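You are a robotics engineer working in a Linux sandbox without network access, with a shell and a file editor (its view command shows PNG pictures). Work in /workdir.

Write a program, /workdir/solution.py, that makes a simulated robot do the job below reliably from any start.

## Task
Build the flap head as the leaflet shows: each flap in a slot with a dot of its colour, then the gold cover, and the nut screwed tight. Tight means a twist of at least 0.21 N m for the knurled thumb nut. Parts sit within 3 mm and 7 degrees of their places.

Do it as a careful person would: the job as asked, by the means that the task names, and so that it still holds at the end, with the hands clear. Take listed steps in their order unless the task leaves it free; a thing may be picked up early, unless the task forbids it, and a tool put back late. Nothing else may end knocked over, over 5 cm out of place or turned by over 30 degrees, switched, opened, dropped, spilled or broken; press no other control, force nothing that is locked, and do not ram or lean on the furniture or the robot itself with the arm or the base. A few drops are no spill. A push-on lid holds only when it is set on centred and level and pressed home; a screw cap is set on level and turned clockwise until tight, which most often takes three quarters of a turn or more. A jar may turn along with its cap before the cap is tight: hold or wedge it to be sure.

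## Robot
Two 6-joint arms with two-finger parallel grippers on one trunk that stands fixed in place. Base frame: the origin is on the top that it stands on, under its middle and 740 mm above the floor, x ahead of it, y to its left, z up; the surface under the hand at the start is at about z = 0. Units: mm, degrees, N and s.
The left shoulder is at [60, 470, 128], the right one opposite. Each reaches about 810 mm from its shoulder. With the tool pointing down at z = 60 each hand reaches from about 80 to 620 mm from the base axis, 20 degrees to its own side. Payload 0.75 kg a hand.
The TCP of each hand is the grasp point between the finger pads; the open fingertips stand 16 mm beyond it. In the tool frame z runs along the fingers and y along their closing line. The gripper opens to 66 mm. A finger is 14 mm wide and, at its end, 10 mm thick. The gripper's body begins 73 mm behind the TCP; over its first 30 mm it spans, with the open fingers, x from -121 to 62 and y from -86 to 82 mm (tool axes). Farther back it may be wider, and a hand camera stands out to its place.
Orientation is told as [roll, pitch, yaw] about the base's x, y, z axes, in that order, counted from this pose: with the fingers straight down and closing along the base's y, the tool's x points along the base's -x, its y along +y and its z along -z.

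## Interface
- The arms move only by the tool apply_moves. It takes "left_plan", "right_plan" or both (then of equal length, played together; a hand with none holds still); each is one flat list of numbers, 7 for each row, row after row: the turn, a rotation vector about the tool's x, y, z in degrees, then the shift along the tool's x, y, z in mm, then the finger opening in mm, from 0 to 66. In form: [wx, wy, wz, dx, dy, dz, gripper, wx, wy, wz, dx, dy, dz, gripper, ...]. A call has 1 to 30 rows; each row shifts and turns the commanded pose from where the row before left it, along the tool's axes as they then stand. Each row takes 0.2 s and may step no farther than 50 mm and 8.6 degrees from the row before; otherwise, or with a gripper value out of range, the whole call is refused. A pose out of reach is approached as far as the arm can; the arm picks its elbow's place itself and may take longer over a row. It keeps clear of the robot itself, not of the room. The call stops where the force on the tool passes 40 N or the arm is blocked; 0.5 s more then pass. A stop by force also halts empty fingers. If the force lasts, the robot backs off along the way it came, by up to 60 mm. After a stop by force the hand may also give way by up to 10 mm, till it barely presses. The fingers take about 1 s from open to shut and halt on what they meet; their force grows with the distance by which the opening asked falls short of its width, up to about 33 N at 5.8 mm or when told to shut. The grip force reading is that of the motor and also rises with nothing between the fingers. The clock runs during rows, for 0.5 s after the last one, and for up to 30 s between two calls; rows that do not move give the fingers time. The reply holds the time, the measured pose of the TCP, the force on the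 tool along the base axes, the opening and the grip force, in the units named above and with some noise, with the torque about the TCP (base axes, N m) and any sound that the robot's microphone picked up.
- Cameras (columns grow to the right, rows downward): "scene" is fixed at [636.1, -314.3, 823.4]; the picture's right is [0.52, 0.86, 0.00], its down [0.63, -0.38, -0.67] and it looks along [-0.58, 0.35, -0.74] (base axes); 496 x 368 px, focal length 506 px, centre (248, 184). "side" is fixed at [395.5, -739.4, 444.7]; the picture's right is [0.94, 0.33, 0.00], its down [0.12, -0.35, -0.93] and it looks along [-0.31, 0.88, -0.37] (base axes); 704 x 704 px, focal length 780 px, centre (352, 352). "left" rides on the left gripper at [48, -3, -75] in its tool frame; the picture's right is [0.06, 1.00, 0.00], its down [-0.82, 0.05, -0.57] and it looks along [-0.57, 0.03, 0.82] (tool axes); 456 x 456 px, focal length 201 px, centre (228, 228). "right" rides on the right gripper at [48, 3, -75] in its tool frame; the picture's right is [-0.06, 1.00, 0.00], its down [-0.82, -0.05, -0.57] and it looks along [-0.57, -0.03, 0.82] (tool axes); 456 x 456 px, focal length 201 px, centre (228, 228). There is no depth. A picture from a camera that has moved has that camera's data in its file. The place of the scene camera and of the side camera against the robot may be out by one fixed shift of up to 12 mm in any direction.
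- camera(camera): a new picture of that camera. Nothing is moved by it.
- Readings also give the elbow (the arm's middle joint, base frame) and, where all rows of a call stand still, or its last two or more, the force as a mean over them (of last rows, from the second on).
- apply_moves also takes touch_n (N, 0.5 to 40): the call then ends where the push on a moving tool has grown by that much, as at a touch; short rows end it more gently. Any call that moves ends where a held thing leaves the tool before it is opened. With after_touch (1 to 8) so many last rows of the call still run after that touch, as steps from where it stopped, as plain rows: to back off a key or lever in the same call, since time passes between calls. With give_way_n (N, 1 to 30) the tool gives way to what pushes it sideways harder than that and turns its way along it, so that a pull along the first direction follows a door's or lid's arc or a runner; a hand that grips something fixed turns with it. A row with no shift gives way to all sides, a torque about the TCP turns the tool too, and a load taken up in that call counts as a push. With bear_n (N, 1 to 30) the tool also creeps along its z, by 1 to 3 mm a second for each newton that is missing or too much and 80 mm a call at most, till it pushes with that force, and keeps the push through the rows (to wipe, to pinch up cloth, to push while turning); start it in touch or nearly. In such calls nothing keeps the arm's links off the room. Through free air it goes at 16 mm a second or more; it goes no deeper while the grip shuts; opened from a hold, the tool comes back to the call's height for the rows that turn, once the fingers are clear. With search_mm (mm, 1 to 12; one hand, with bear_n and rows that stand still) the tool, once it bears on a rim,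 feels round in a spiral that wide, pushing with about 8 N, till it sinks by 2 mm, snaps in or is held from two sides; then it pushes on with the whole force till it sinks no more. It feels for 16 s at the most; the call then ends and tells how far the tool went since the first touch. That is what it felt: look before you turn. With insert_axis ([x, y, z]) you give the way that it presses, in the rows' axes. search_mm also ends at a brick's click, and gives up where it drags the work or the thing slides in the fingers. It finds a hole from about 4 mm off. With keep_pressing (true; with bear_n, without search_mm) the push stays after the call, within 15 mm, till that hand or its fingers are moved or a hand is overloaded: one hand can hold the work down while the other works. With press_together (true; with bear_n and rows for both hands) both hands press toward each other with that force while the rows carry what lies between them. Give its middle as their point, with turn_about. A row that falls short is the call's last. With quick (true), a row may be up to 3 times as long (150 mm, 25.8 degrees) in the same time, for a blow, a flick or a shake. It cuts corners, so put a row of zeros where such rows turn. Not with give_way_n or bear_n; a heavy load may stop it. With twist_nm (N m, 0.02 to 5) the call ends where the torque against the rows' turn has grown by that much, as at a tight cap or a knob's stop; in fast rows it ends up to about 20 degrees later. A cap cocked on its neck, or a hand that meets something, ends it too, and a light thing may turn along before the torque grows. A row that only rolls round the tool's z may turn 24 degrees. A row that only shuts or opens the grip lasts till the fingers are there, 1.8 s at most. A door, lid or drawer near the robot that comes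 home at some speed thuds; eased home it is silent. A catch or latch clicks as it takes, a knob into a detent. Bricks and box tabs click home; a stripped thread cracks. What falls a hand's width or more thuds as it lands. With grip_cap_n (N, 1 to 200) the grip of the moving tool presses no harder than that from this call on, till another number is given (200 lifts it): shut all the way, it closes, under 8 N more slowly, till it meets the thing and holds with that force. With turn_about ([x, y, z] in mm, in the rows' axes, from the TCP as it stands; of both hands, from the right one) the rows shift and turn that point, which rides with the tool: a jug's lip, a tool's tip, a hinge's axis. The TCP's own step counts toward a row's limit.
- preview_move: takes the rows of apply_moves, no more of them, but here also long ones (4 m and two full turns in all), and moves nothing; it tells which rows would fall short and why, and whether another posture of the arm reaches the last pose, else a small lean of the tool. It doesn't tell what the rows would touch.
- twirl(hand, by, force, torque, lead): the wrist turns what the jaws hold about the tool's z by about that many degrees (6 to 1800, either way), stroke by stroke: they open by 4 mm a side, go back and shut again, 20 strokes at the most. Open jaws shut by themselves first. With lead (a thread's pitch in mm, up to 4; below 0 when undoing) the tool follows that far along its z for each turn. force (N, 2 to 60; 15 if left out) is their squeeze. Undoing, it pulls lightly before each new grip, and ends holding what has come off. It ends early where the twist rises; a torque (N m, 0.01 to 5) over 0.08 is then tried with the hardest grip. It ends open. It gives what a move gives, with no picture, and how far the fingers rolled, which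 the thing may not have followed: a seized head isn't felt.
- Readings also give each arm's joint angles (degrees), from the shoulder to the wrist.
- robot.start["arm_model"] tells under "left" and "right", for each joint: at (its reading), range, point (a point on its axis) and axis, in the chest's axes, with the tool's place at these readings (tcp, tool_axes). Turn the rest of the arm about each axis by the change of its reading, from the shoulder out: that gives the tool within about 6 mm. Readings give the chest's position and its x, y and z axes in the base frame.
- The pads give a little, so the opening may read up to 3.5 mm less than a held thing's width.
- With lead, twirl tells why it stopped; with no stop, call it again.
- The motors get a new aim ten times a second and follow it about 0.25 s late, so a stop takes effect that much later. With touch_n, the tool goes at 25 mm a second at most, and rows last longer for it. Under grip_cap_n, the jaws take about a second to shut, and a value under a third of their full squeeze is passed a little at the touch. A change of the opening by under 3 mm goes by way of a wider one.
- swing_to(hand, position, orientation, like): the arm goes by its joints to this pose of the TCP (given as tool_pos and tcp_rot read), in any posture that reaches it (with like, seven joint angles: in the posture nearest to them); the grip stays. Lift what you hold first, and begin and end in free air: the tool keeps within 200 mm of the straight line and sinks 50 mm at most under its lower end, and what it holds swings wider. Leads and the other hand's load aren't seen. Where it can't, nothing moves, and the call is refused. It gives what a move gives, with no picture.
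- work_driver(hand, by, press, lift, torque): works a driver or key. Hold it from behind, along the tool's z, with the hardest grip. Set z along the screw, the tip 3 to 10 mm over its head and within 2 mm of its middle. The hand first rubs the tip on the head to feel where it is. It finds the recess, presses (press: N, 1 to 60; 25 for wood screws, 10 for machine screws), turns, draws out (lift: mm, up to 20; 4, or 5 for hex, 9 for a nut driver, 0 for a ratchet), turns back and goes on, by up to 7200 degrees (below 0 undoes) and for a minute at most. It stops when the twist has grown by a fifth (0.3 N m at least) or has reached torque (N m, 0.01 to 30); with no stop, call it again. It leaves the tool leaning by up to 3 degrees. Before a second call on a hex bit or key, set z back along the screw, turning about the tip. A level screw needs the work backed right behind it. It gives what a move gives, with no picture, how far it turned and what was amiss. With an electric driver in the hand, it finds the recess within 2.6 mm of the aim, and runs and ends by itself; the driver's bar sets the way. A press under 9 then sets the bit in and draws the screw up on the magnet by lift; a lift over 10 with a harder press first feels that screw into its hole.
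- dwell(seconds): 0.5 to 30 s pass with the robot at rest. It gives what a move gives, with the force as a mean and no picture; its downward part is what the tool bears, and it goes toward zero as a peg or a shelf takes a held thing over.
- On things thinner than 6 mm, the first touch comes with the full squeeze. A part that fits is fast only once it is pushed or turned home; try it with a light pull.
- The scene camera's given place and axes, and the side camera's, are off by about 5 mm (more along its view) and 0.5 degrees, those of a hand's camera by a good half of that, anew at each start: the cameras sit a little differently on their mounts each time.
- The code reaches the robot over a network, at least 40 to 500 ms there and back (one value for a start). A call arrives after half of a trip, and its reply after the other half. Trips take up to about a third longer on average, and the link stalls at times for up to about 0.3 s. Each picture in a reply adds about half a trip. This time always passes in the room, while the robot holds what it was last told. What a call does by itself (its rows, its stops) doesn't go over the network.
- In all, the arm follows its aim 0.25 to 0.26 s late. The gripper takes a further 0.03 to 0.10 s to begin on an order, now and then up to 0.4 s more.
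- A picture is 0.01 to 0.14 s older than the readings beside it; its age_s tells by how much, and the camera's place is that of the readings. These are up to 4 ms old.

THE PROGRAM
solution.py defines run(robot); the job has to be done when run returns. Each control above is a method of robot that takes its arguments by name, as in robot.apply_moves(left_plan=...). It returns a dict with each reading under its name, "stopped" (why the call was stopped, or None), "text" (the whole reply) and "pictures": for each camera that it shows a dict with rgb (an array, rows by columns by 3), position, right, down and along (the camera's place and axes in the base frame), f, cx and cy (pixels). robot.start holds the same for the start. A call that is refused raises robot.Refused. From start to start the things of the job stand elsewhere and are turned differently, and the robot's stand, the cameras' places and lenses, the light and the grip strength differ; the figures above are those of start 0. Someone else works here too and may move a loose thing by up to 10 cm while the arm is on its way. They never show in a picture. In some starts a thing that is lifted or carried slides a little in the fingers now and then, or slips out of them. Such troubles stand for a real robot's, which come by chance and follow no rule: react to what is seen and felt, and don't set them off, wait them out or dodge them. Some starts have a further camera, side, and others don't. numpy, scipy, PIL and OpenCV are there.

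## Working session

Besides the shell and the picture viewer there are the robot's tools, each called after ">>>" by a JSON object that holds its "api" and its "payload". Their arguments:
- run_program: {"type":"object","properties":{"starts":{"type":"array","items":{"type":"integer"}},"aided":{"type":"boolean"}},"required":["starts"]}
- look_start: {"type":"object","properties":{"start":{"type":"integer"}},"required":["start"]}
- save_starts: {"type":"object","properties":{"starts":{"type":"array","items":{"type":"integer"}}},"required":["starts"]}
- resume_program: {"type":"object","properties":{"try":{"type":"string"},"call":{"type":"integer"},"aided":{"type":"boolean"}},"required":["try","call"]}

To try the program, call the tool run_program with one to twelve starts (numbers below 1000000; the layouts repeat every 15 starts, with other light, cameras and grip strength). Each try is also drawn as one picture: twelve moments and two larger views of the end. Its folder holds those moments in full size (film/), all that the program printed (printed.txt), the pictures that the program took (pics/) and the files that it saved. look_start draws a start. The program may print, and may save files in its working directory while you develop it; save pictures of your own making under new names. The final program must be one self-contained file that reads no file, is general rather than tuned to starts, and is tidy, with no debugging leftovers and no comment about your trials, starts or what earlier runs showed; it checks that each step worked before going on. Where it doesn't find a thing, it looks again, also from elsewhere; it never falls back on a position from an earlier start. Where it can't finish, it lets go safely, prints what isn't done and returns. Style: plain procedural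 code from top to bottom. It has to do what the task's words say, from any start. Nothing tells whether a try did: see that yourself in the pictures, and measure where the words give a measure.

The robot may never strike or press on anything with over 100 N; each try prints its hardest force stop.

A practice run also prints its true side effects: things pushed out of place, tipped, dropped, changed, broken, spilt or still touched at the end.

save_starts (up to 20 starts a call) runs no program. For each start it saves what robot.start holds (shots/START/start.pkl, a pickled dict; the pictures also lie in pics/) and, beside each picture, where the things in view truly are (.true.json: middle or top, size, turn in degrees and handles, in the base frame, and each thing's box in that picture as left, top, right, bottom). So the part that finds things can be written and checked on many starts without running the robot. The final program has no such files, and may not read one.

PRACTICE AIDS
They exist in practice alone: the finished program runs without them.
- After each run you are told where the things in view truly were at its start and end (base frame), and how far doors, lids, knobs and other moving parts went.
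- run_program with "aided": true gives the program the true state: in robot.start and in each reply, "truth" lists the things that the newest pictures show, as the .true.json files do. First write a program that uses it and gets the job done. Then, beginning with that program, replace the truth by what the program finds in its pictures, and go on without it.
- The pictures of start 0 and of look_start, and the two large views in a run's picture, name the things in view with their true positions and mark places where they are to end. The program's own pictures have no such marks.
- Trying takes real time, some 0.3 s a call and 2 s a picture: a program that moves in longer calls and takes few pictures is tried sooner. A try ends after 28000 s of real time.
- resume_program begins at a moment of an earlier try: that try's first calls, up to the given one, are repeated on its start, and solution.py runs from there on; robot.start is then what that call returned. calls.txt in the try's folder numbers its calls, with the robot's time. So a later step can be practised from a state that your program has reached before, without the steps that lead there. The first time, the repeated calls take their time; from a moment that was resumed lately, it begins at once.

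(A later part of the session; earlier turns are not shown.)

```bash
cd /workdir; cat src/40_finding.py src/50_arms.py
```

```text
# ---------------------------------------------------------------- finding things in a picture

def cell_places(z, step):
    x, y = np.meshgrid(np.arange(-120, 480, step), np.arange(-420, 420, step), indexing="ij")
    return np.stack([x, y, np.full(x.shape, z)], -1)


def from_above(view, z, step):
    """The work area as if seen from above at this height, with the place of each cell."""
    places = cell_places(z, step)
    local = carry(inv(view["camera"]), places)
    pixels = project(view, local)
    seen = (local[..., 2] > 20) & (pixels > 1).all(-1) & (pixels < np.array(view["rgb"].shape[1::-1]) - 1).all(-1)
    return sample(view["rgb"], pixels.clip(-10, 2000)), places, seen


BENCH_STEP = 3
BENCH_CELLS = cell_places(0, BENCH_STEP)


def hub_scene(flaps, covered=False):
    """The hub's outline and solids, with flaps in these slots and with or without the cover."""
    solids = HUB_SOLIDS + [planes for slot in flaps for planes in moved_solids(seat(slot), FLAP_SOLIDS)]
    top = moved_outline(COVER_SEAT, COVER["outline"]) if covered else dots_outline()
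    return (np.vstack([top, teeth_outline(flaps), plate_outline()]),
            solids + moved_solids(COVER_SEAT, COVER["solids"]) * covered)


def find_hub(view):
    """Seeks the ring of dots whose colours go round three times, and fits the hub to it."""
    step = 1.5
    rgb, places, seen = from_above(view, HUB_TOP, step)
    hue = (rgb @ np.exp(2j * np.pi * np.arange(3) / 3)) / (rgb.mean(-1) + 40) * seen
    cells = np.arange(-16, 17) * step
    spot = cells[:, None] + 1j * cells[None, :]
    band = np.exp(-((np.abs(spot) - DOT_RING) / 4) ** 2)
    answers = [fftconvolve(hue, band / band.sum() * np.exp(-3j * way * np.angle(-spot)), "same") for way in (1, -1)]
    score = np.maximum(*np.abs(answers)) - 0.6 * fftconvolve(np.abs(hue), np.abs(spot) < 7, "same") / 69
    best, best_share = None, 0.6
    for _ in range(4):
        cell = np.unravel_index(score.argmax(), score.shape)
        score[np.linalg.norm(places - places[cell], axis=2) < 30] = -np.inf
        way = 0 if abs(answers[0][cell]) > abs(answers[1][cell]) else 1
        angle = np.degrees(np.angle(answers[way][cell])) / (3 if way else -3)
        sight = places[cell] - view["camera"][:3, 3]
        for farther in (0.0, -0.07, 0.07):
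            guess = shift(*(places[cell] + farther * sight - [0, 0, HUB_TOP])) @ rz(angle)
            pose, share = fit_outline(view, guess, np.vstack([dots_outline(), teeth_outline([])]), HUB_SOLIDS,
                                      [3, 3, 2, 2], guess, [3, 3, 5, 8, 8, 15], (0, 0, HUB_TOP))
            if share > best_share:
                best, best_share = pose, share
        if best is not None:
            break
    if best is None:
        return None
    outline, solids = hub_scene([])
    fits = [fit_outline(view, best @ rz(40 * slot), outline, solids, [6, 4, 3, 2], best @ rz(40 * slot),
                        [3, 3, 2, 5, 5, 8], (0, 0, HUB_TOP)) for slot in range(9)]
    return max(fits, key=lambda fit: fit[1])[0]


def dot_colours(view, hub):
    """The colour of each slot's dot: three of each, as they fit the picture best."""
    spots = carry(hub, DOT_PLACES[:, None] + ring(2.0, 8))
    shown = visible(view, np.eye(4), spots.reshape(-1, 3), moved_solids(hub, HUB_SOLIDS[2:3])).reshape(9, 8, 1)
    rgb = sample(view["rgb"], pixels_of(view, spots))
    tint = ((rgb / rgb.mean(-1, keepdims=True).clip(1) - 1) * shown).mean(1)
    return (linear_sum_assignment(np.repeat(tint, 3, axis=1), maximize=True)[1] // 3).tolist(), tint.max(1)


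def find_mount(view, tool, gap):
    """The hand camera's true pose on the tool, from where it sees the open fingers."""
    fits = [fit_outline(view, tool @ shift(*nudge), finger_outline(gap), [], [12, 8, 5, 3, 2], tool,
                        [0.3, 0.3, 0.3, 4, 3, 5], carry(inv(tool), view["camera"][:3, 3]))
            for nudge in ((0, 0, 0), (3, 0, -4), (-3, 0, 4), (0, 2, 0), (0, -2, 0), (2, 0, 2), (-2, 0, -2))]
    return inv(max(fits, key=lambda fit: fit[1])[0]) @ view["camera"]


def bench_balance(view):
    """Gains that give the green bench, and so all else, the same colour in any light."""
    rgb, _, seen = from_above(view, 0, 6)
    r, g, b = np.moveaxis(rgb, -1, 0)
    bench = rgb[seen & (g > 1.12 * r) & (g > 1.03 * b) & (g > 60) & (g < 245)]
    if len(bench) < 100:
        return np.ones(3)
    return np.array([0.79, 1.0, 0.86]) / np.median(bench / bench[:, 1:2], axis=0)


def bare_bench(view):
    """Which cells of the bench a picture shows to be bare."""
    rgb, places, seen = from_above(view, 0, BENCH_STEP)
    seen &= sample(open_area(view).astype(np.float32), pixels_of(view, places).clip(-10, 2000)) > 0.9
    r, g, b = np.moveaxis(np.log(cv2.medianBlur(rgb, 3) + 6), -1, 0)
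    return seen & (np.abs(r - g + 0.22) < 0.11) & (np.abs(b - g + 0.14) < 0.1)


def colour_masks(view):
    if "masks" not in view:
        rgb = cv2.GaussianBlur(view["rgb"], (0, 0), 0.7)
        r, g, b = np.moveaxis(np.log(rgb + 6), -1, 0)
        warm, cool, grey = r - g, b - g, rgb.mean(-1)
        light = np.percentile(grey[:180], 70)
        view["masks"] = {RED: (warm > 0.33) & (cool > -0.4),
                         GREEN: (warm + cool < -0.62) & (warm < -0.2) & (cool < -0.22),
                         BLUE: (cool - warm > 0.36) & (cool > 0.12) & (warm < -0.08),
                         GOLD: (warm > -0.06) & (warm < 0.6) & (cool < -0.3),
                         DARK: (grey < 0.62 * light) & (np.hypot(warm, cool) < 0.24)}
    return view["masks"]


def paint(image, pixels, value):
    """Fills the hull of these pixels."""
    pixels = pixels - 0.4 * np.sign(pixels - pixels.mean(0))
    hull = cv2.convexHull(np.round((pixels.clip(-2000, 2000) - 0.5) * 8).astype(np.int32))
    cv2.fillConvexPoly(image, hull, value, shift=3)


def open_area(view, bodies=()):
    """The part of the picture that neither the fingers nor these bodies cover."""
    area = np.ones(view["rgb"].shape[:2], np.uint8)
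    for body in list(view["fingers"]) + list(bodies):
        if carry(inv(view["camera"]), body)[:, 2].min() > 2:
            paint(area, pixels_of(view, body), 0)
    return area > 0


def on_level(view, pixel, z):
    """Where a pixel's line of sight meets this height, or None."""
    sight = view["camera"][:3, :3] @ np.r_[(pixel - view["centre"]) / view["f"], 1]
    if sight[2] > -0.2 or view["camera"][2, 3] < z:
        return None
    return view["camera"][:3, 3] + sight * (z - view["camera"][2, 3]) / sight[2]


def within_work(place):
    return -75 < place[0] < 375 and abs(place[1]) < 420


def blobs(view, mask, z, least, most):
    """The patches of a mask that lie in the work area and have an area (mm2) between least and most."""
    mask = cv2.morphologyEx(mask.astype(np.uint8), cv2.MORPH_OPEN, np.ones((3, 3), np.uint8))
    count, labels, stats, middles = cv2.connectedComponentsWithStats(mask, connectivity=4)
    for label in range(1, count):
        place = on_level(view, middles[label] + 0.5, z)
        if place is None or not within_work(place):
            continue
        local = carry(inv(view["camera"]), place)
        if least < stats[label, 4] * local[2] ** 3 / norm(local) / view["f"] ** 2 < most and stats[label, 4] > 25:
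            yield labels == label


def stance_of(thing):
    return thing["part"]["stances"][thing["stance"]]


def middle_of(thing):
    return carry(thing["pose"], thing["part"]["middle"])


def footing(thing):
    """The level place, with its yaw, on which a thing rests in its stance."""
    return (shift(*middle_of(thing)) @ rz(heading(thing["pose"][:, 0]))
            @ shift(*-carry(stance_of(thing), thing["part"]["middle"])))


def refit(view, thing):
    """Fits a thing near its last pose: level in its stance, or tilted if that is much better. Returns the share."""
    part, stance = thing["part"], stance_of(thing)
    fits = []
    for tilt in (1, 12):
        spread = np.r_[np.abs(stance[:3, :3].T @ [tilt, tilt, 3]), 3, 3, 3]
        fits.append(fit_nearby(view, thing["pose"], part["outline"], part["solids"], spread, part["middle"],
                               footing(thing) @ stance))
        if fits[0][1] > 0.76:
            break
    pose, share = fits[-1] if fits[-1][1] > fits[0][1] + 0.1 else fits[0]
    if share > 0.55:
        thing["pose"] = pose
    return share


def flap_match(view, pose, patch, area):
    """How well a flap at this pose explains a patch of colour, and how far off (pixels) its middle is."""
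    parts = [(PAD_BODY, 1), (COLLAR_BODY, 2), (ROOT_BODY, 2)]
    if carry(inv(pose), view["camera"][:3, 3])[0] > PAD_START:
        parts.reverse()
    parts = [(pixels_of(view, carry(pose, body)), value) for body, value in parts]
    corners = np.vstack([pixels for pixels, _ in parts])
    low = corners.min(0).clip(0, area.shape[1] - 1).astype(int)
    high = np.maximum(corners.max(0).clip(0, area.shape[1] - 1).astype(int), low) + 1
    window = np.s_[low[1]:high[1], low[0]:high[0]]
    drawn = np.zeros(area[window].shape, np.uint8)
    for pixels, value in parts:
        paint(drawn, pixels - low, value)
    pad, root = (drawn == 1) & area[window], (drawn == 2) & area[window]
    if pad.sum() < 10:
        return 0.0, np.zeros(2)
    shared = (pad & patch["mask"][window]).sum()
    darkness = ((root & colour_masks(view)[DARK][window]).sum() + 2) / (root.sum() + 6)
    middle = np.argwhere(pad).mean(0)[::-1] + low
    return shared / (pad.sum() + patch["size"] - shared) * (0.5 + 0.5 * darkness), patch["middle"] - middle


def flap_guesses(view, patch, area, stance, yaws):
    """Poses at these yaws that lay a flap's pad over a patch, the best match first."""
    middle = carry(FLAP_STANCES[stance], PAD_MIDDLE)
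    guesses = []
    for yaw in yaws:
        pixel = patch["middle"] + 0.5
        for _ in range(3):
            place = on_level(view, pixel, middle[2] + 5)
            if place is None:
                break
            pose = shift(*place) @ rz(yaw) @ shift(*-middle) @ FLAP_STANCES[stance]
            match, off = flap_match(view, pose, patch, area)
            guesses.append((match, yaw, pose))
            pixel = pixel + off
            if norm(off) < 0.7 or match < 0.25:
                break
    return sorted(guesses, key=lambda guess: -guess[0])


def fit_patch(view, colour, patch, area, stance):
    """The flap in this stance that best explains a patch of its colour, or None."""
    coarse = flap_guesses(view, patch, area, stance, range(0, 360, 15))
    if not coarse or coarse[0][0] < 0.35:
        return None
    tilt = FLAP_STANCES[stance][:3, :3]
    spread = np.r_[np.abs(tilt.T @ [1, 1, 10]), np.abs(tilt.T @ [6, 6, 5])]
    fits = []
    for change in (0, -5, 5, -10, 10):
        guess = flap_guesses(view, patch, area, stance, [coarse[0][1] + change])[0][2]
        pose, share = fit_outline(view, guess, FLAPS[colour]["outline"], FLAP_SOLIDS, [6, 4, 3, 2, 2], guess, spread,
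                                  PAD_MIDDLE)
        whole = visible(view, pose, np.vstack([ROOT_BODY, PAD_BODY])).mean()
        score = flap_match(view, pose, patch, area)[0] * (0.4 + 0.6 * share) * min(whole + 0.2, 1)
        fits.append({"part": FLAPS[colour], "pose": pose, "stance": stance, "score": score})
    return max(fits, key=lambda fit: fit["score"])


def find_flaps(view, colour, covered=()):
    """The flaps of a colour that are not behind the covered bodies."""
    area, found = open_area(view, covered), []
    for mask in blobs(view, colour_masks(view)[colour] & area, 20, 120, 2200):
        patch = {"mask": mask, "size": mask.sum(), "middle": np.argwhere(mask).mean(0)[::-1]}
        fits = []
        for stance in FLAP_STANCES:
            fits += filter(None, [fit_patch(view, colour, patch, area, stance)])
            if fits and fits[0]["score"] > 0.62:
                break
        found += [fit for fit in sorted(fits, key=lambda fit: -fit["score"])[:1] if fit["score"] > 0.4]
    return found


def shows_pad(view, colour, pose):
    """Whether the picture has this colour where the pad of a flap at this pose would be."""
    x, z = (grid.ravel() for grid in np.meshgrid(np.linspace(20, 38, 5), np.linspace(4, 31, 5)))
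    points = np.vstack([np.c_[x, np.full(25, s * PAD_HALF), z] for s in (1, -1)]
                       + [np.c_[x, (z - 17.5) / 5, np.full(25, FLAP_HEIGHT)]])
    points = points[visible(view, pose, points, FLAP_SOLIDS)]
    if len(points) < 8:
        return False
    return sample(colour_masks(view)[colour].astype(np.float32), pixels_of(view, carry(pose, points))).mean() > 0.6


def has_its_colour(view, part, pose):
    """Whether the face of a round part at this pose looks as it should."""
    points = np.vstack([ring(part["hole"] + share * (part["width"] / 2 - part["hole"]), 16, part["height"])
                        for share in (0.35, 0.7)])
    points = points[visible(view, pose, points)]
    if len(points) < 6:
        return False
    r, g, b = np.median(sample(view["rgb"], pixels_of(view, carry(pose, points))), axis=0) + 6
    if part is COVER:
        return r > 0.93 * g and (b < 0.8 * g or min(r, g) > 215)
    return g < 1.1 * min(r, b) and max(r, b) < 1.4 * g and g < 0.9 * np.percentile(view["rgb"][:180, :, 1], 70)


def find_round(view, part, base):
    """Seeks the two circles of a round part's rim and hole, where it lies flat at about this height."""
    step = 1.5
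    rgb, places, seen = from_above(view, base + part["height"], step)
    rgb = np.log(cv2.GaussianBlur(rgb, (0, 0), 0.8) + 20)
    slopes = np.gradient(rgb, axis=0) + 1j * np.gradient(rgb, axis=1)
    edges = (slopes ** 2).sum(-1) / ((np.abs(slopes) ** 2).sum(-1) + 0.003) * seen
    cells = np.arange(-22, 23) * step
    spot = cells[:, None] + 1j * cells[None, :]
    bands = [np.exp(-((np.abs(spot) - radius) / 1.5) ** 2) for radius in (part["width"] / 2, part["hole"])]
    score = np.minimum(*[fftconvolve(edges, band / band.sum() * np.exp(-2j * np.angle(spot)), "same").real
                         for band in bands])
    found = []
    for _ in range(5):
        cell = np.unravel_index(score.argmax(), score.shape)
        if score[cell] < 0.25:
            break
        score[np.linalg.norm(places - places[cell], axis=2) < 15] = 0
        thing = {"part": part, "pose": shift(*places[cell][:2], base), "stance": "upright"}
        thing["score"] = refit(view, thing)
        if thing["score"] > 0.55 and within_work(middle_of(thing)) and has_its_colour(view, part, thing["pose"]):
            found.append(thing)
    return found


def find_rolling_nut(view, covered):
    """Seeks the nut where it stands on its rim and is not behind the covered bodies."""
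    stance, radius, found = NUT["stances"]["rolling"], NUT["width"] / 2, []
    for mask in blobs(view, colour_masks(view)[DARK] & open_area(view, covered), radius, 250, 1100):
        place = on_level(view, np.argwhere(mask).mean(0)[::-1] + 0.5, radius)
        for yaw in range(0, 360, 20):
            guess = shift(*place[:2], 0) @ rz(yaw) @ stance
            pose, share = fit_outline(view, guess, NUT["outline"], NUT["solids"], [4, 3, 2, 2], guess,
                                      [1, 12, 1, 5, 3, 5], NUT["middle"])
            drawn = np.zeros(mask.shape, np.uint8)
            for body in NUT["bodies"]:
                paint(drawn, pixels_of(view, carry(pose, body)), 1)
            match = (mask & (drawn > 0)).sum() / (mask | (drawn > 0)).sum()
            found.append({"part": NUT, "pose": pose, "stance": "rolling", "score": (share + match) / 2})
    return [thing for thing in sorted(found, key=lambda thing: -thing["score"])[:1] if thing["score"] > 0.65]


def has_turned_over(view, nut):
    """Whether a flat nut is seen to lie the other way up than was thought; if so, its stance is put right."""
    other = {**nut, "stance": "inverted" if nut["stance"] == "upright" else "upright",
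             "pose": nut["pose"] @ shift(*2 * NUT["middle"]) @ rx(180)}
    if refit(view, other) < 0.55:
        return False
    old, new = (evidence(view, fit["pose"], NUT["outline"], NUT["solids"]) * (0.8 if fit["stance"] == "upright" else 1)
                for fit in (nut, other))
    log("   face", nut["stance"], round(old), round(new))
    if new > old:
        nut.update(other)
    return new > old


# ---------------------------------------------------------------- the arms' build and the room they need

SHOULDERS = {"left": (60, 470, 128), "right": (60, -470, 128)}
UPPER_ARM, FOREARM, HAND = (59.55, 0, 300), 300.0, 199.8
FOOT_RADIUS, FOOT_TOP = 85.0, 190.0
LOWEST, HIGHEST = np.array([-170, -100, 30, -160, 20, -174]), np.array([170, 66, 170, 160, 123, 174])
WIDE_OPEN = 66.0
CLUTTER = 45.0  # how high things may stand where the bench is not seen to be bare

# Balls (x, y, z, radius) that enclose the gripper, in the tool's frame.
GRIPPER = np.array([(0, y, -84, 20) for y in range(-64, 65, 16)]
                   + [(x, y, -84, 17) for x in (-17, 17) for y in (-30, 0, 30)]
                   + [(x, y, z, 16) for x, z in ((-100, -103), (-106, -110), (-90, -115), (-78, -124)) for y in (-9, 9)]
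                   + [(-50, 0, -122, 16), (54, 0, -80, 13), (0, 0, -112, 32), (0, 0, -160, 38), (0, 0, -200, 38)],
                   float)
MAST_FOOT, MAST_WAY, MAST_RADIUS = np.array([-5.0, 0, 105]), carry(ry(-19), [0, 0, 1]), 17.0


def forward(name, joints):
    q1, q2, q3, q4, q5, q6 = joints
    return (shift(*SHOULDERS[name]) @ rz(q1) @ ry(q2) @ shift(*UPPER_ARM) @ ry(q3) @ shift(0, 0, FOREARM)
            @ rz(q4) @ ry(q5) @ rz(q6) @ shift(0, 0, HAND))


def backward(name, pose):
    """The joint angles, elbow up, for a pose of the tool; a pose too far off gives a stretched arm."""
    wrist = carry(pose, [0, 0, -HAND]) - SHOULDERS[name]
    upper, crank = norm(UPPER_ARM), np.arctan2(UPPER_ARM[0], UPPER_ARM[2])
    bend = np.arccos(np.clip((wrist @ wrist - upper ** 2 - FOREARM ** 2) / (2 * upper * FOREARM), -1, 1))
    rise = (np.arctan2(norm(wrist[:2]), wrist[2])
            - np.arctan2(FOREARM * np.sin(bend), upper + FOREARM * np.cos(bend)))
    q1, q2, q3 = heading(wrist), np.degrees(rise - crank), np.degrees(bend + crank)
    hand = inv(rz(q1) @ ry(q2 + q3)) @ pose
    return np.array([q1, q2, q3, heading(hand[:, 2]), np.degrees(np.arccos(np.clip(hand[2, 2], -1, 1))),
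                     heading([-hand[2, 0], hand[2, 1]])])


def jacobian(name, joints):
    """The tool's step, in its own axes, for a degree of each joint."""
    back = inv(forward(name, joints))
    return np.stack([as_step(back @ forward(name, joints + 0.01 * unit)) for unit in np.eye(6)], 1) / 0.01


def joints_for(arm, pose):
    """The readings at which the tool truly has this pose."""
    return backward(arm["name"], pose) - arm["offsets"]


def pose_at(arm, joints):
    return forward(arm["name"], joints + arm["offsets"])


def spare_angle(joints):
    return float(min((joints - LOWEST).min(), (HIGHEST - joints).min()))


def to_post(points, centre, radius, top):
    """Distances to an upright cylinder that stands on the bench."""
    out, up = np.linalg.norm(points[:, :2] - centre[:2], axis=1) - radius, points[:, 2] - top
    return np.hypot(out.clip(0), up.clip(0)) + np.maximum(out, up).clip(None, 0)


def to_mast(points):
    along = ((points - MAST_FOOT) @ MAST_WAY).clip(0)
    pole = np.linalg.norm(points - MAST_FOOT - along[:, None] * MAST_WAY, axis=1) - MAST_RADIUS
    return np.minimum.reduce([pole, to_post(points, np.zeros(2), 51, 42), to_post(points, np.zeros(2), 38, 100)])


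def to_backdrop(points):
    """Distances to the slanted room behind and before the work, where the leaflet may stand."""
    return 0.9 * (np.minimum(points[:, 0] + 55, 355 - points[:, 0]) + 0.5 * points[:, 2])


def finger_balls(gap):
    return np.array([(1, s * (gap / 2 + out), z, radius) for s in (1, -1)
                     for out, z, radius in ((4, 10, 8), (6, -4, 12), (8, -22, 18), (12, -50, 27))])


def space_round(arm, points):
    """How much bare bench lies round the places under these points."""
    cells = np.round((points[:, :2] - BENCH_CELLS[0, 0, :2]) / BENCH_STEP).astype(int)
    return arm["space"][tuple(cells.clip(0, np.array(arm["space"].shape) - 1).T)]


def to_hub(arm, points):
    """Distances to the hub with its stud and the ring of flaps that overhangs its foot."""
    centre = arm["hub"][:3, 3]
    flaps = to_post(points, centre, ROOT_RADIUS + FLAP_LENGTH, HUB_TOP)
    under = (SLOT_FLOOR - points[:, 2]).clip(0)
    return np.minimum.reduce([np.where(under > 0, np.hypot(flaps.clip(0), under), flaps),
                              to_post(points, centre, 35, SLOT_FLOOR), to_post(points, centre, STUD_RADIUS, STUD_TOP)])


def clearance(arm, pose, gap):
    """How far the hand is from the mast and the arm's foot, and its body from the hub and all else on the bench."""
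    balls = np.vstack([GRIPPER, finger_balls(gap)])
    hand = carry(pose, balls[:, :3])
    body = hand[:len(GRIPPER)]
    gaps = [np.minimum(to_mast(hand), to_post(hand, SHOULDERS[arm["name"]], FOOT_RADIUS, FOOT_TOP)) - balls[:, 3],
            body[:, 2] - GRIPPER[:, 3] - CLUTTER * (space_round(arm, body) < GRIPPER[:, 3]),
            to_backdrop(body) - GRIPPER[:, 3] + 8]
    if arm["hub"] is not None:
        gaps.append(to_hub(arm, body) - GRIPPER[:, 3])
    return float(min(gap.min() for gap in gaps))
```

```bash
cd /workdir; cat src/60_motion.py src/70_survey.py
```

```text
# ---------------------------------------------------------------- moving and looking

ASTRAY = 60.0  # farther from its aim than sag and friction can leave the tool


def read_pose(name, reply):
    roll, pitch, yaw = reply[name + "_tcp_rot"]
    return shift(*reply[name + "_tool_pos"]) @ rz(yaw) @ ry(pitch) @ rx(roll) @ DOWN


def note(arm, reply):
    """Takes the arm's state from a reply; the tool's reading refines the coarser joint readings."""
    name = arm["name"]
    joints = np.array(reply[name + "_joint angles"])[[0, 1, 3, 4, 5, 6]]
    if name == "left":
        joints[[0, 3, 5]] *= -1
    noise = np.repeat([0.06, 0.08], 3)
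    slopes = jacobian(name, joints) / noise[:, None]
    miss = as_step(inv(forward(name, joints)) @ read_pose(name, reply)) / noise
    arm["joints"] = joints + np.linalg.solve(slopes.T @ slopes + np.eye(6) / 0.05 ** 2, slopes.T @ miss)
    arm["pose"] = pose_at(arm, arm["joints"])
    arm["gap"], arm["reply"] = reply[name + "_finger_gap"], reply


def make_arm(robot, name):
    """An arm's state. Its lead is how far the aim must run ahead of a joint that turns down or up."""
    arm = {"robot": robot, "name": name, "side": 1 if name == "left" else -1, "offsets": np.zeros(6),
           "grip": WIDE_OPEN, "hub": None, "balance": np.ones(3), "parked": True,
           "space": np.zeros(BENCH_CELLS.shape[:2]),
           "lead": np.array([[-0.25, -1.2, -0.4, -0.1, -0.3, -0.3], [0.25, -0.1, 0.6, 0.1, 0.1, 0.3]])}
    note(arm, robot.start)
    arm["aim"], arm["aim_known"] = arm["joints"].copy(), False
    view = make_view(robot.start["pictures"][name])
    arm["mount"] = find_mount(view, arm["pose"], arm["gap"])
    return arm


def look(arm):
    """A picture from the hand at rest, with the camera where it truly is."""
    name = arm["name"]
    note(arm, arm["robot"].dwell(seconds=0.5))
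    view = make_view(arm["robot"].camera(camera=name)["pictures"][name])
    view["camera"] = arm["pose"] @ arm["mount"]
    view["rgb"] *= arm["balance"].astype(np.float32)
    view["fingers"] = [carry(arm["pose"], body) for body in finger_bodies(arm["gap"])]
    view["hidden_by"] = [solid(body) for body in view["fingers"]]
    return view


def play(arm, path, rest=0, step=40.0, **options):
    """Takes the aim through these joint angles; tells whether it got to their end."""
    name, rows, start = arm["name"], [], arm["aim"]
    for end in path:
        count = 1
        while True:
            poses = [forward(name, start + (end - start) * k / count) for k in range(count + 1)]
            steps = np.array([as_step(inv(a) @ b) for a, b in zip(poses, poses[1:])])
            excess = max(np.linalg.norm(steps[:, :3], axis=1).max() / 8.4,
                         np.linalg.norm(steps[:, 3:], axis=1).max() / step)
            if excess <= 1:
                break
            count = max(count + 1, int(count * excess))
        rows += list(steps)
        start = end
    rows += [np.zeros(6)] * rest
    for first in range(0, len(rows), 30):
        plan = [float(value) for row in rows[first:first + 30] for value in (*row, arm["grip"])]
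        note(arm, arm["robot"].apply_moves(**{name + "_plan": plan}, **options))
        if arm["reply"]["stopped"]:
            fix_aim(arm)
            return False
    if norm((forward(name, start) - forward(name, arm["joints"]))[:3, 3]) > ASTRAY:
        log("   ASTRAY")
        fix_aim(arm)
        return False
    arm["aim"] = start
    return True


def fix_aim(arm):
    """After a stop or a guided move the aim is not known; this sets it where it leaves the tool at rest."""
    name, arm["aim"] = arm["name"], arm["joints"] + arm["lead"].mean(0)
    pose = forward(name, arm["aim"])
    angles = Rotation.from_matrix((pose @ inv(DOWN))[:3, :3]).as_euler("xyz", degrees=True)
    log("   fix aim after:", arm["reply"]["stopped"])
    try:
        note(arm, arm["robot"].swing_to(hand=name, position=pose[:3, 3].tolist(), orientation=angles.tolist(),
                                        like=arm["reply"][name + "_joint angles"]))
        arm["aim_known"] = True
    except arm["robot"].Refused as refusal:
        log("   refused", refusal)
        arm["aim_known"] = False


def aim_for(arm, joints, start):
    """The aim that brings the joints from start to these angles against their friction."""
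    way = np.clip((joints - start) / 0.05, -1, 1)
    return joints + arm["lead"].mean(0) + way * (arm["lead"][1] - arm["lead"][0]) / 2


def learn_lead(arm, joints, start):
    """After a free move, corrects the lead by what the joints still lack."""
    lack = np.clip(joints - arm["joints"], -1, 1)
    for j in np.flatnonzero(np.abs(joints - start) > 0.05):
        way = int(joints[j] > start[j])
        arm["lead"][way, j] += 0.8 * lack[j]
        if abs(joints[j] - start[j]) > 3:
            arm["lead"][1 - way, j] += 0.5 * lack[j]
        band = np.clip(arm["lead"][1, j] - arm["lead"][0, j], 0.1, 2.6)
        arm["lead"][1 - way, j] = arm["lead"][way, j] + (-band if way else band)


def line_to(arm, goal, step):
    """The joint angles along a straight line from the tool's pose to the goal."""
    change = as_step(inv(arm["pose"]) @ goal)
    count = int(max(norm(change[:3]) / 7, norm(change[3:]) / step)) + 1
    line = [joints_for(arm, arm["pose"] @ from_step(change * k / count)) for k in range(count + 1)]
    return np.clip(line, LOWEST - [0, 0, 12, 0, 0, 0], HIGHEST + 1)


def glide(arm, goal, free=True, step=25.0, **options):
    """Moves the tool along a straight line, with the joints' friction taken up beforehand."""
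    line = line_to(arm, goal, step)
    done = play(arm, line + aim_for(arm, line[-1], line[0]) - line[-1], 1, step + 5, **options)
    if done and free:
        learn_lead(arm, line[-1], line[0])
    return done


def settle(arm, goal, within=1.5, tries=4):
    """Glides to a pose in free air, and again till the tool is near enough."""
    for _ in range(tries):
        if not glide(arm, goal):
            return False
        if norm(arm["pose"][:3, 3] - goal[:3, 3]) < within:
            break
    return True


def hover(arm, goal, height, trim):
    """Comes down to a height over a pose in one even move, the same each time, so that its miss repeats.

    The trim is added to the joints' aims. Returns what the joints still lack.
    """
    top, middle, end, low = (joints_for(arm, shift(0, 0, up) @ goal) for up in (height + 18, height + 12, height, -8))
    way = np.where(low >= joints_for(arm, shift(0, 0, 12) @ goal), 1, -1)
    way[0] = 1
    top = middle - way * np.maximum(way * (middle - top), 0.6)
    clear = joints_for(arm, shift(0, 0, max(goal[2, 3] + height + 12 - arm["pose"][2, 3], 2)) @ arm["pose"])
    lead = aim_for(arm, end, end - way) - end + trim
    if not play(arm, [aim_for(arm, clear, arm["joints"]), aim_for(arm, top, clear) + trim]
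                + [middle + (end - middle) * k / 4 + lead for k in range(5)], rest=1):
        return np.zeros(6)
    return np.clip(end - arm["joints"], -1, 1)


def nudge(arm, goal):
    """Goes on along a straight line, with the aim as far ahead of the joints as it now is."""
    line = line_to(arm, goal, 6)
    return play(arm, arm["aim"] + line[1:] - line[0], rest=1)


def lower(arm, depth):
    """Goes on down in short steps, so that it presses only lightly on what it meets; tells whether it met something."""
    start, aim, forces = arm["pose"], arm["aim"], [upward_force(arm)]
    for down in np.linspace(0, depth, 2 + int(depth / 2.6))[1:]:
        moved = play(arm, [aim + joints_for(arm, shift(0, 0, -down) @ start) - joints_for(arm, start)], rest=1)
        log("      lower", round(down, 1), arm["pose"][:3, 3] - start[:3, 3], upward_force(arm))
        lag = arm["pose"][2, 3] - (start[2, 3] - down)
        if not moved or lag > max(2, 4.3 - 0.7 * (upward_force(arm) - np.median(forces))):
            return True
        forces.append(upward_force(arm))
    return False


def feel_for_hole(arm):
    """Lets the robot bear down and feel round in a spiral till what it holds sinks."""
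    down = arm["pose"][:3, :3].T @ [0, 0, -1]
    note(arm, arm["robot"].apply_moves(**{arm["name"] + "_plan": [0, 0, 0, 0, 0, 0, arm["grip"]] * 3},
                                       bear_n=10, search_mm=4, insert_axis=down.tolist()))
    fix_aim(arm)


def upward_force(arm):
    return arm["reply"][arm["name"] + "_ft_force"][2]


def rise(arm, height):
    """Goes straight up to this height."""
    if arm["pose"][2, 3] < height - 2:
        glide(arm, placed(arm["pose"], [*arm["pose"][:2, 3], height]), arm["aim_known"])


def room(arm, joints):
    """The clearance of the hand and of anything that it may carry."""
    pose = pose_at(arm, joints)
    tip = pose[None, :3, 3]
    gaps = [clearance(arm, pose, max(arm["grip"], arm["gap"])), to_mast(tip)[0] - 30, tip[0, 2] - 35 - CLUTTER]
    if arm["hub"] is not None:
        gaps.append(to_hub(arm, tip)[0] - 35)
    return min(gaps)


def route(arm, goal):
    """Joint angles that lead to the goal, by a detour where the mast or the hub is in the way."""
    start, end = arm["joints"], joints_for(arm, goal)
    need = min(25.0, room(arm, start) - 2, room(arm, end) - 2)
    best, best_room = None, -np.inf
    for out, up in ((0, 0), (0, 30), (40, 20), (80, 20), (120, 30), (170, 40)):
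        path = [start]
        for joints in (start, end):
            pose = pose_at(arm, joints)
            aside = min(out, max(270 - pose[0, 3], 0))
            for back in (0, 20, 40, 60, 80, 100):
                passing = joints_for(arm, shift(aside, arm["side"] * back, up) @ pose)
                if passing[2] >= min(joints[2], 40) - 1e-6:
                    break
            passing[5] = joints[5] + wrap(passing[5] - joints[5])
            path.append(np.clip(passing, np.minimum(LOWEST, joints), np.maximum(HIGHEST, joints)))
        path.append(end)
        least = min(room(arm, a + (b - a) * part) for a, b in zip(path, path[1:])
                    for part in np.linspace(0, 1, 2 + int((np.abs(b - a) * [3, 3, 3, 1, 1, 1]).max() / 6)))
        if least > best_room:
            best, best_room = path, least
        if least >= need:
            break
    return [b for a, b in zip(best, best[1:]) if norm(b - a) > 0.01] or [end]


def travel(arm, goal):
    """Goes to a pose above the things on the bench."""
    if not arm["aim_known"]:
        fix_aim(arm)
    path = [arm["joints"]] + route(arm, goal)
    done = play(arm, [aim_for(arm, b, a) for a, b in zip(path, path[1:])], rest=1)
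    if done:
        learn_lead(arm, path[-1], path[-2])
    return done


def set_grip(arm, opening, rows=1, **options):
    arm["grip"] = float(np.clip(opening, 0, WIDE_OPEN))
    return play(arm, [], rest=rows, **options)


def tool_at(place, yaw, lean=0.0):
    """A pose of the tool whose camera looks down and towards yaw; lean tilts the hand back from there."""
    return shift(*place) @ rz(yaw) @ ry(-lean) @ DOWN


# ---------------------------------------------------------------- getting to know the hub and the arms

def fit_hub(job, view, guess):
    """The hub's pose in a picture, starting from a guess, and the share of its outline that was found."""
    outline, solids = hub_scene(job["filled"], job["covered"])
    return fit_nearby(view, guess, outline, solids, [1.5, 1.5, 1.5, 4, 4, 4], (0, 0, HUB_TOP))


def calibrate(arm, sightings):
    """Finds the offsets of the joint readings under which all sightings show one upright hub on the bench."""
    def misses(values):
        hub = shift(values[6], values[7], HUB_TOP) @ rz(values[8])
        steps = [as_step(inv(hub) @ forward(arm["name"], joints + values[:6]) @ seen @ shift(0, 0, HUB_TOP))
                 / [0.3, 0.3, 0.2, 0.7, 0.7, 1.0] for joints, seen in sightings]
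        return np.r_[np.concatenate(steps), values[:6] / [0.5, 1, 1, 3, 2, 2]]

    first = pose_at(arm, sightings[0][0]) @ sightings[0][1]
    values = least_squares(misses, np.r_[arm["offsets"], first[:2, 3], heading(first[:, 0])], loss="soft_l1").x
    arm["offsets"], arm["hub"] = values[:6], shift(values[6], values[7], 0) @ rz(values[8])
    arm["pose"] = pose_at(arm, arm["joints"])


def survey_poses(arm):
    """Poses from which a hand sees its side of the bench."""
    side = arm["side"]
    return [tool_at((x, side * y, 215), side * yaw)
            for x, y, yaw in ((170, 160, -90), (170, 270, -90), (250, 110, -130), (110, 230, -60), (240, 260, -120))]


def survey(arm, pose, afresh):
    """Looks at the bench from a pose, and notes how much bare bench lies round each cell."""
    rise(arm, 135)
    travel(arm, pose)
    view = look(arm)
    bare = bare_bench(view) | (arm["space"] > 0) & (not afresh)
    arm["space"] = BENCH_STEP * cv2.distanceTransform(np.pad(bare, 1).astype(np.uint8), cv2.DIST_L2, 5)[1:-1, 1:-1]
    return view


def find_bearings(job, arm):
    """Finds the hub with one hand, reads its dots and calibrates the arm on it."""
    take_turn(job, arm)
    for pose in survey_poses(arm):
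        travel(arm, pose)
        view = look(arm)
        hub = find_hub(view)
        if hub is not None:
            break
    else:
        return False
    arm["balance"] = bench_balance(view)
    calibrate(arm, [(arm["joints"], inv(arm["pose"]) @ hub)])
    centre, sightings, readings = arm["hub"][:3, 3], [], []
    away = heading(centre - SHOULDERS[arm["name"]])
    for swing in (0, 50, -40, 25, -20, 70):
        yaw = away + arm["side"] * swing
        pose = tool_at(centre + carry(rz(away), [-35, 0, 170]), yaw)
        if room(arm, joints_for(arm, pose)) < 15 or len(sightings) == 3 or not travel(arm, pose):
            continue
        view = look(arm)
        hub = find_hub(view)
        if hub is None:
            continue
        if job["turn"] is None:
            job["turn"] = heading(hub[:, 0])
        hub, share = fit_hub(job, view, hub @ rz(40 * round(wrap(job["turn"] - heading(hub[:, 0])) / 40)))
        if share > 0.6:
            sightings.append((arm["joints"], inv(arm["pose"]) @ hub))
            readings.append(dot_colours(view, hub))
    if not sightings:
        return False
    calibrate(arm, sightings)
    job["readings"] += readings
    job["colours"] = max(job["readings"], key=lambda reading: np.sort(reading[1])[:3].sum())[0]
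    return True


def park(arm):
    """Takes a hand up and out of the other's way."""
    if not arm["parked"]:
        rise(arm, 150)
        travel(arm, tool_at((290, arm["side"] * 400, 240), -arm["side"] * 60))
        arm["parked"] = True


def take_turn(job, arm):
    """Gives the room over the bench to one arm."""
    for other in job["arms"]:
        if other is not arm:
            park(other)
    arm["parked"] = False
```

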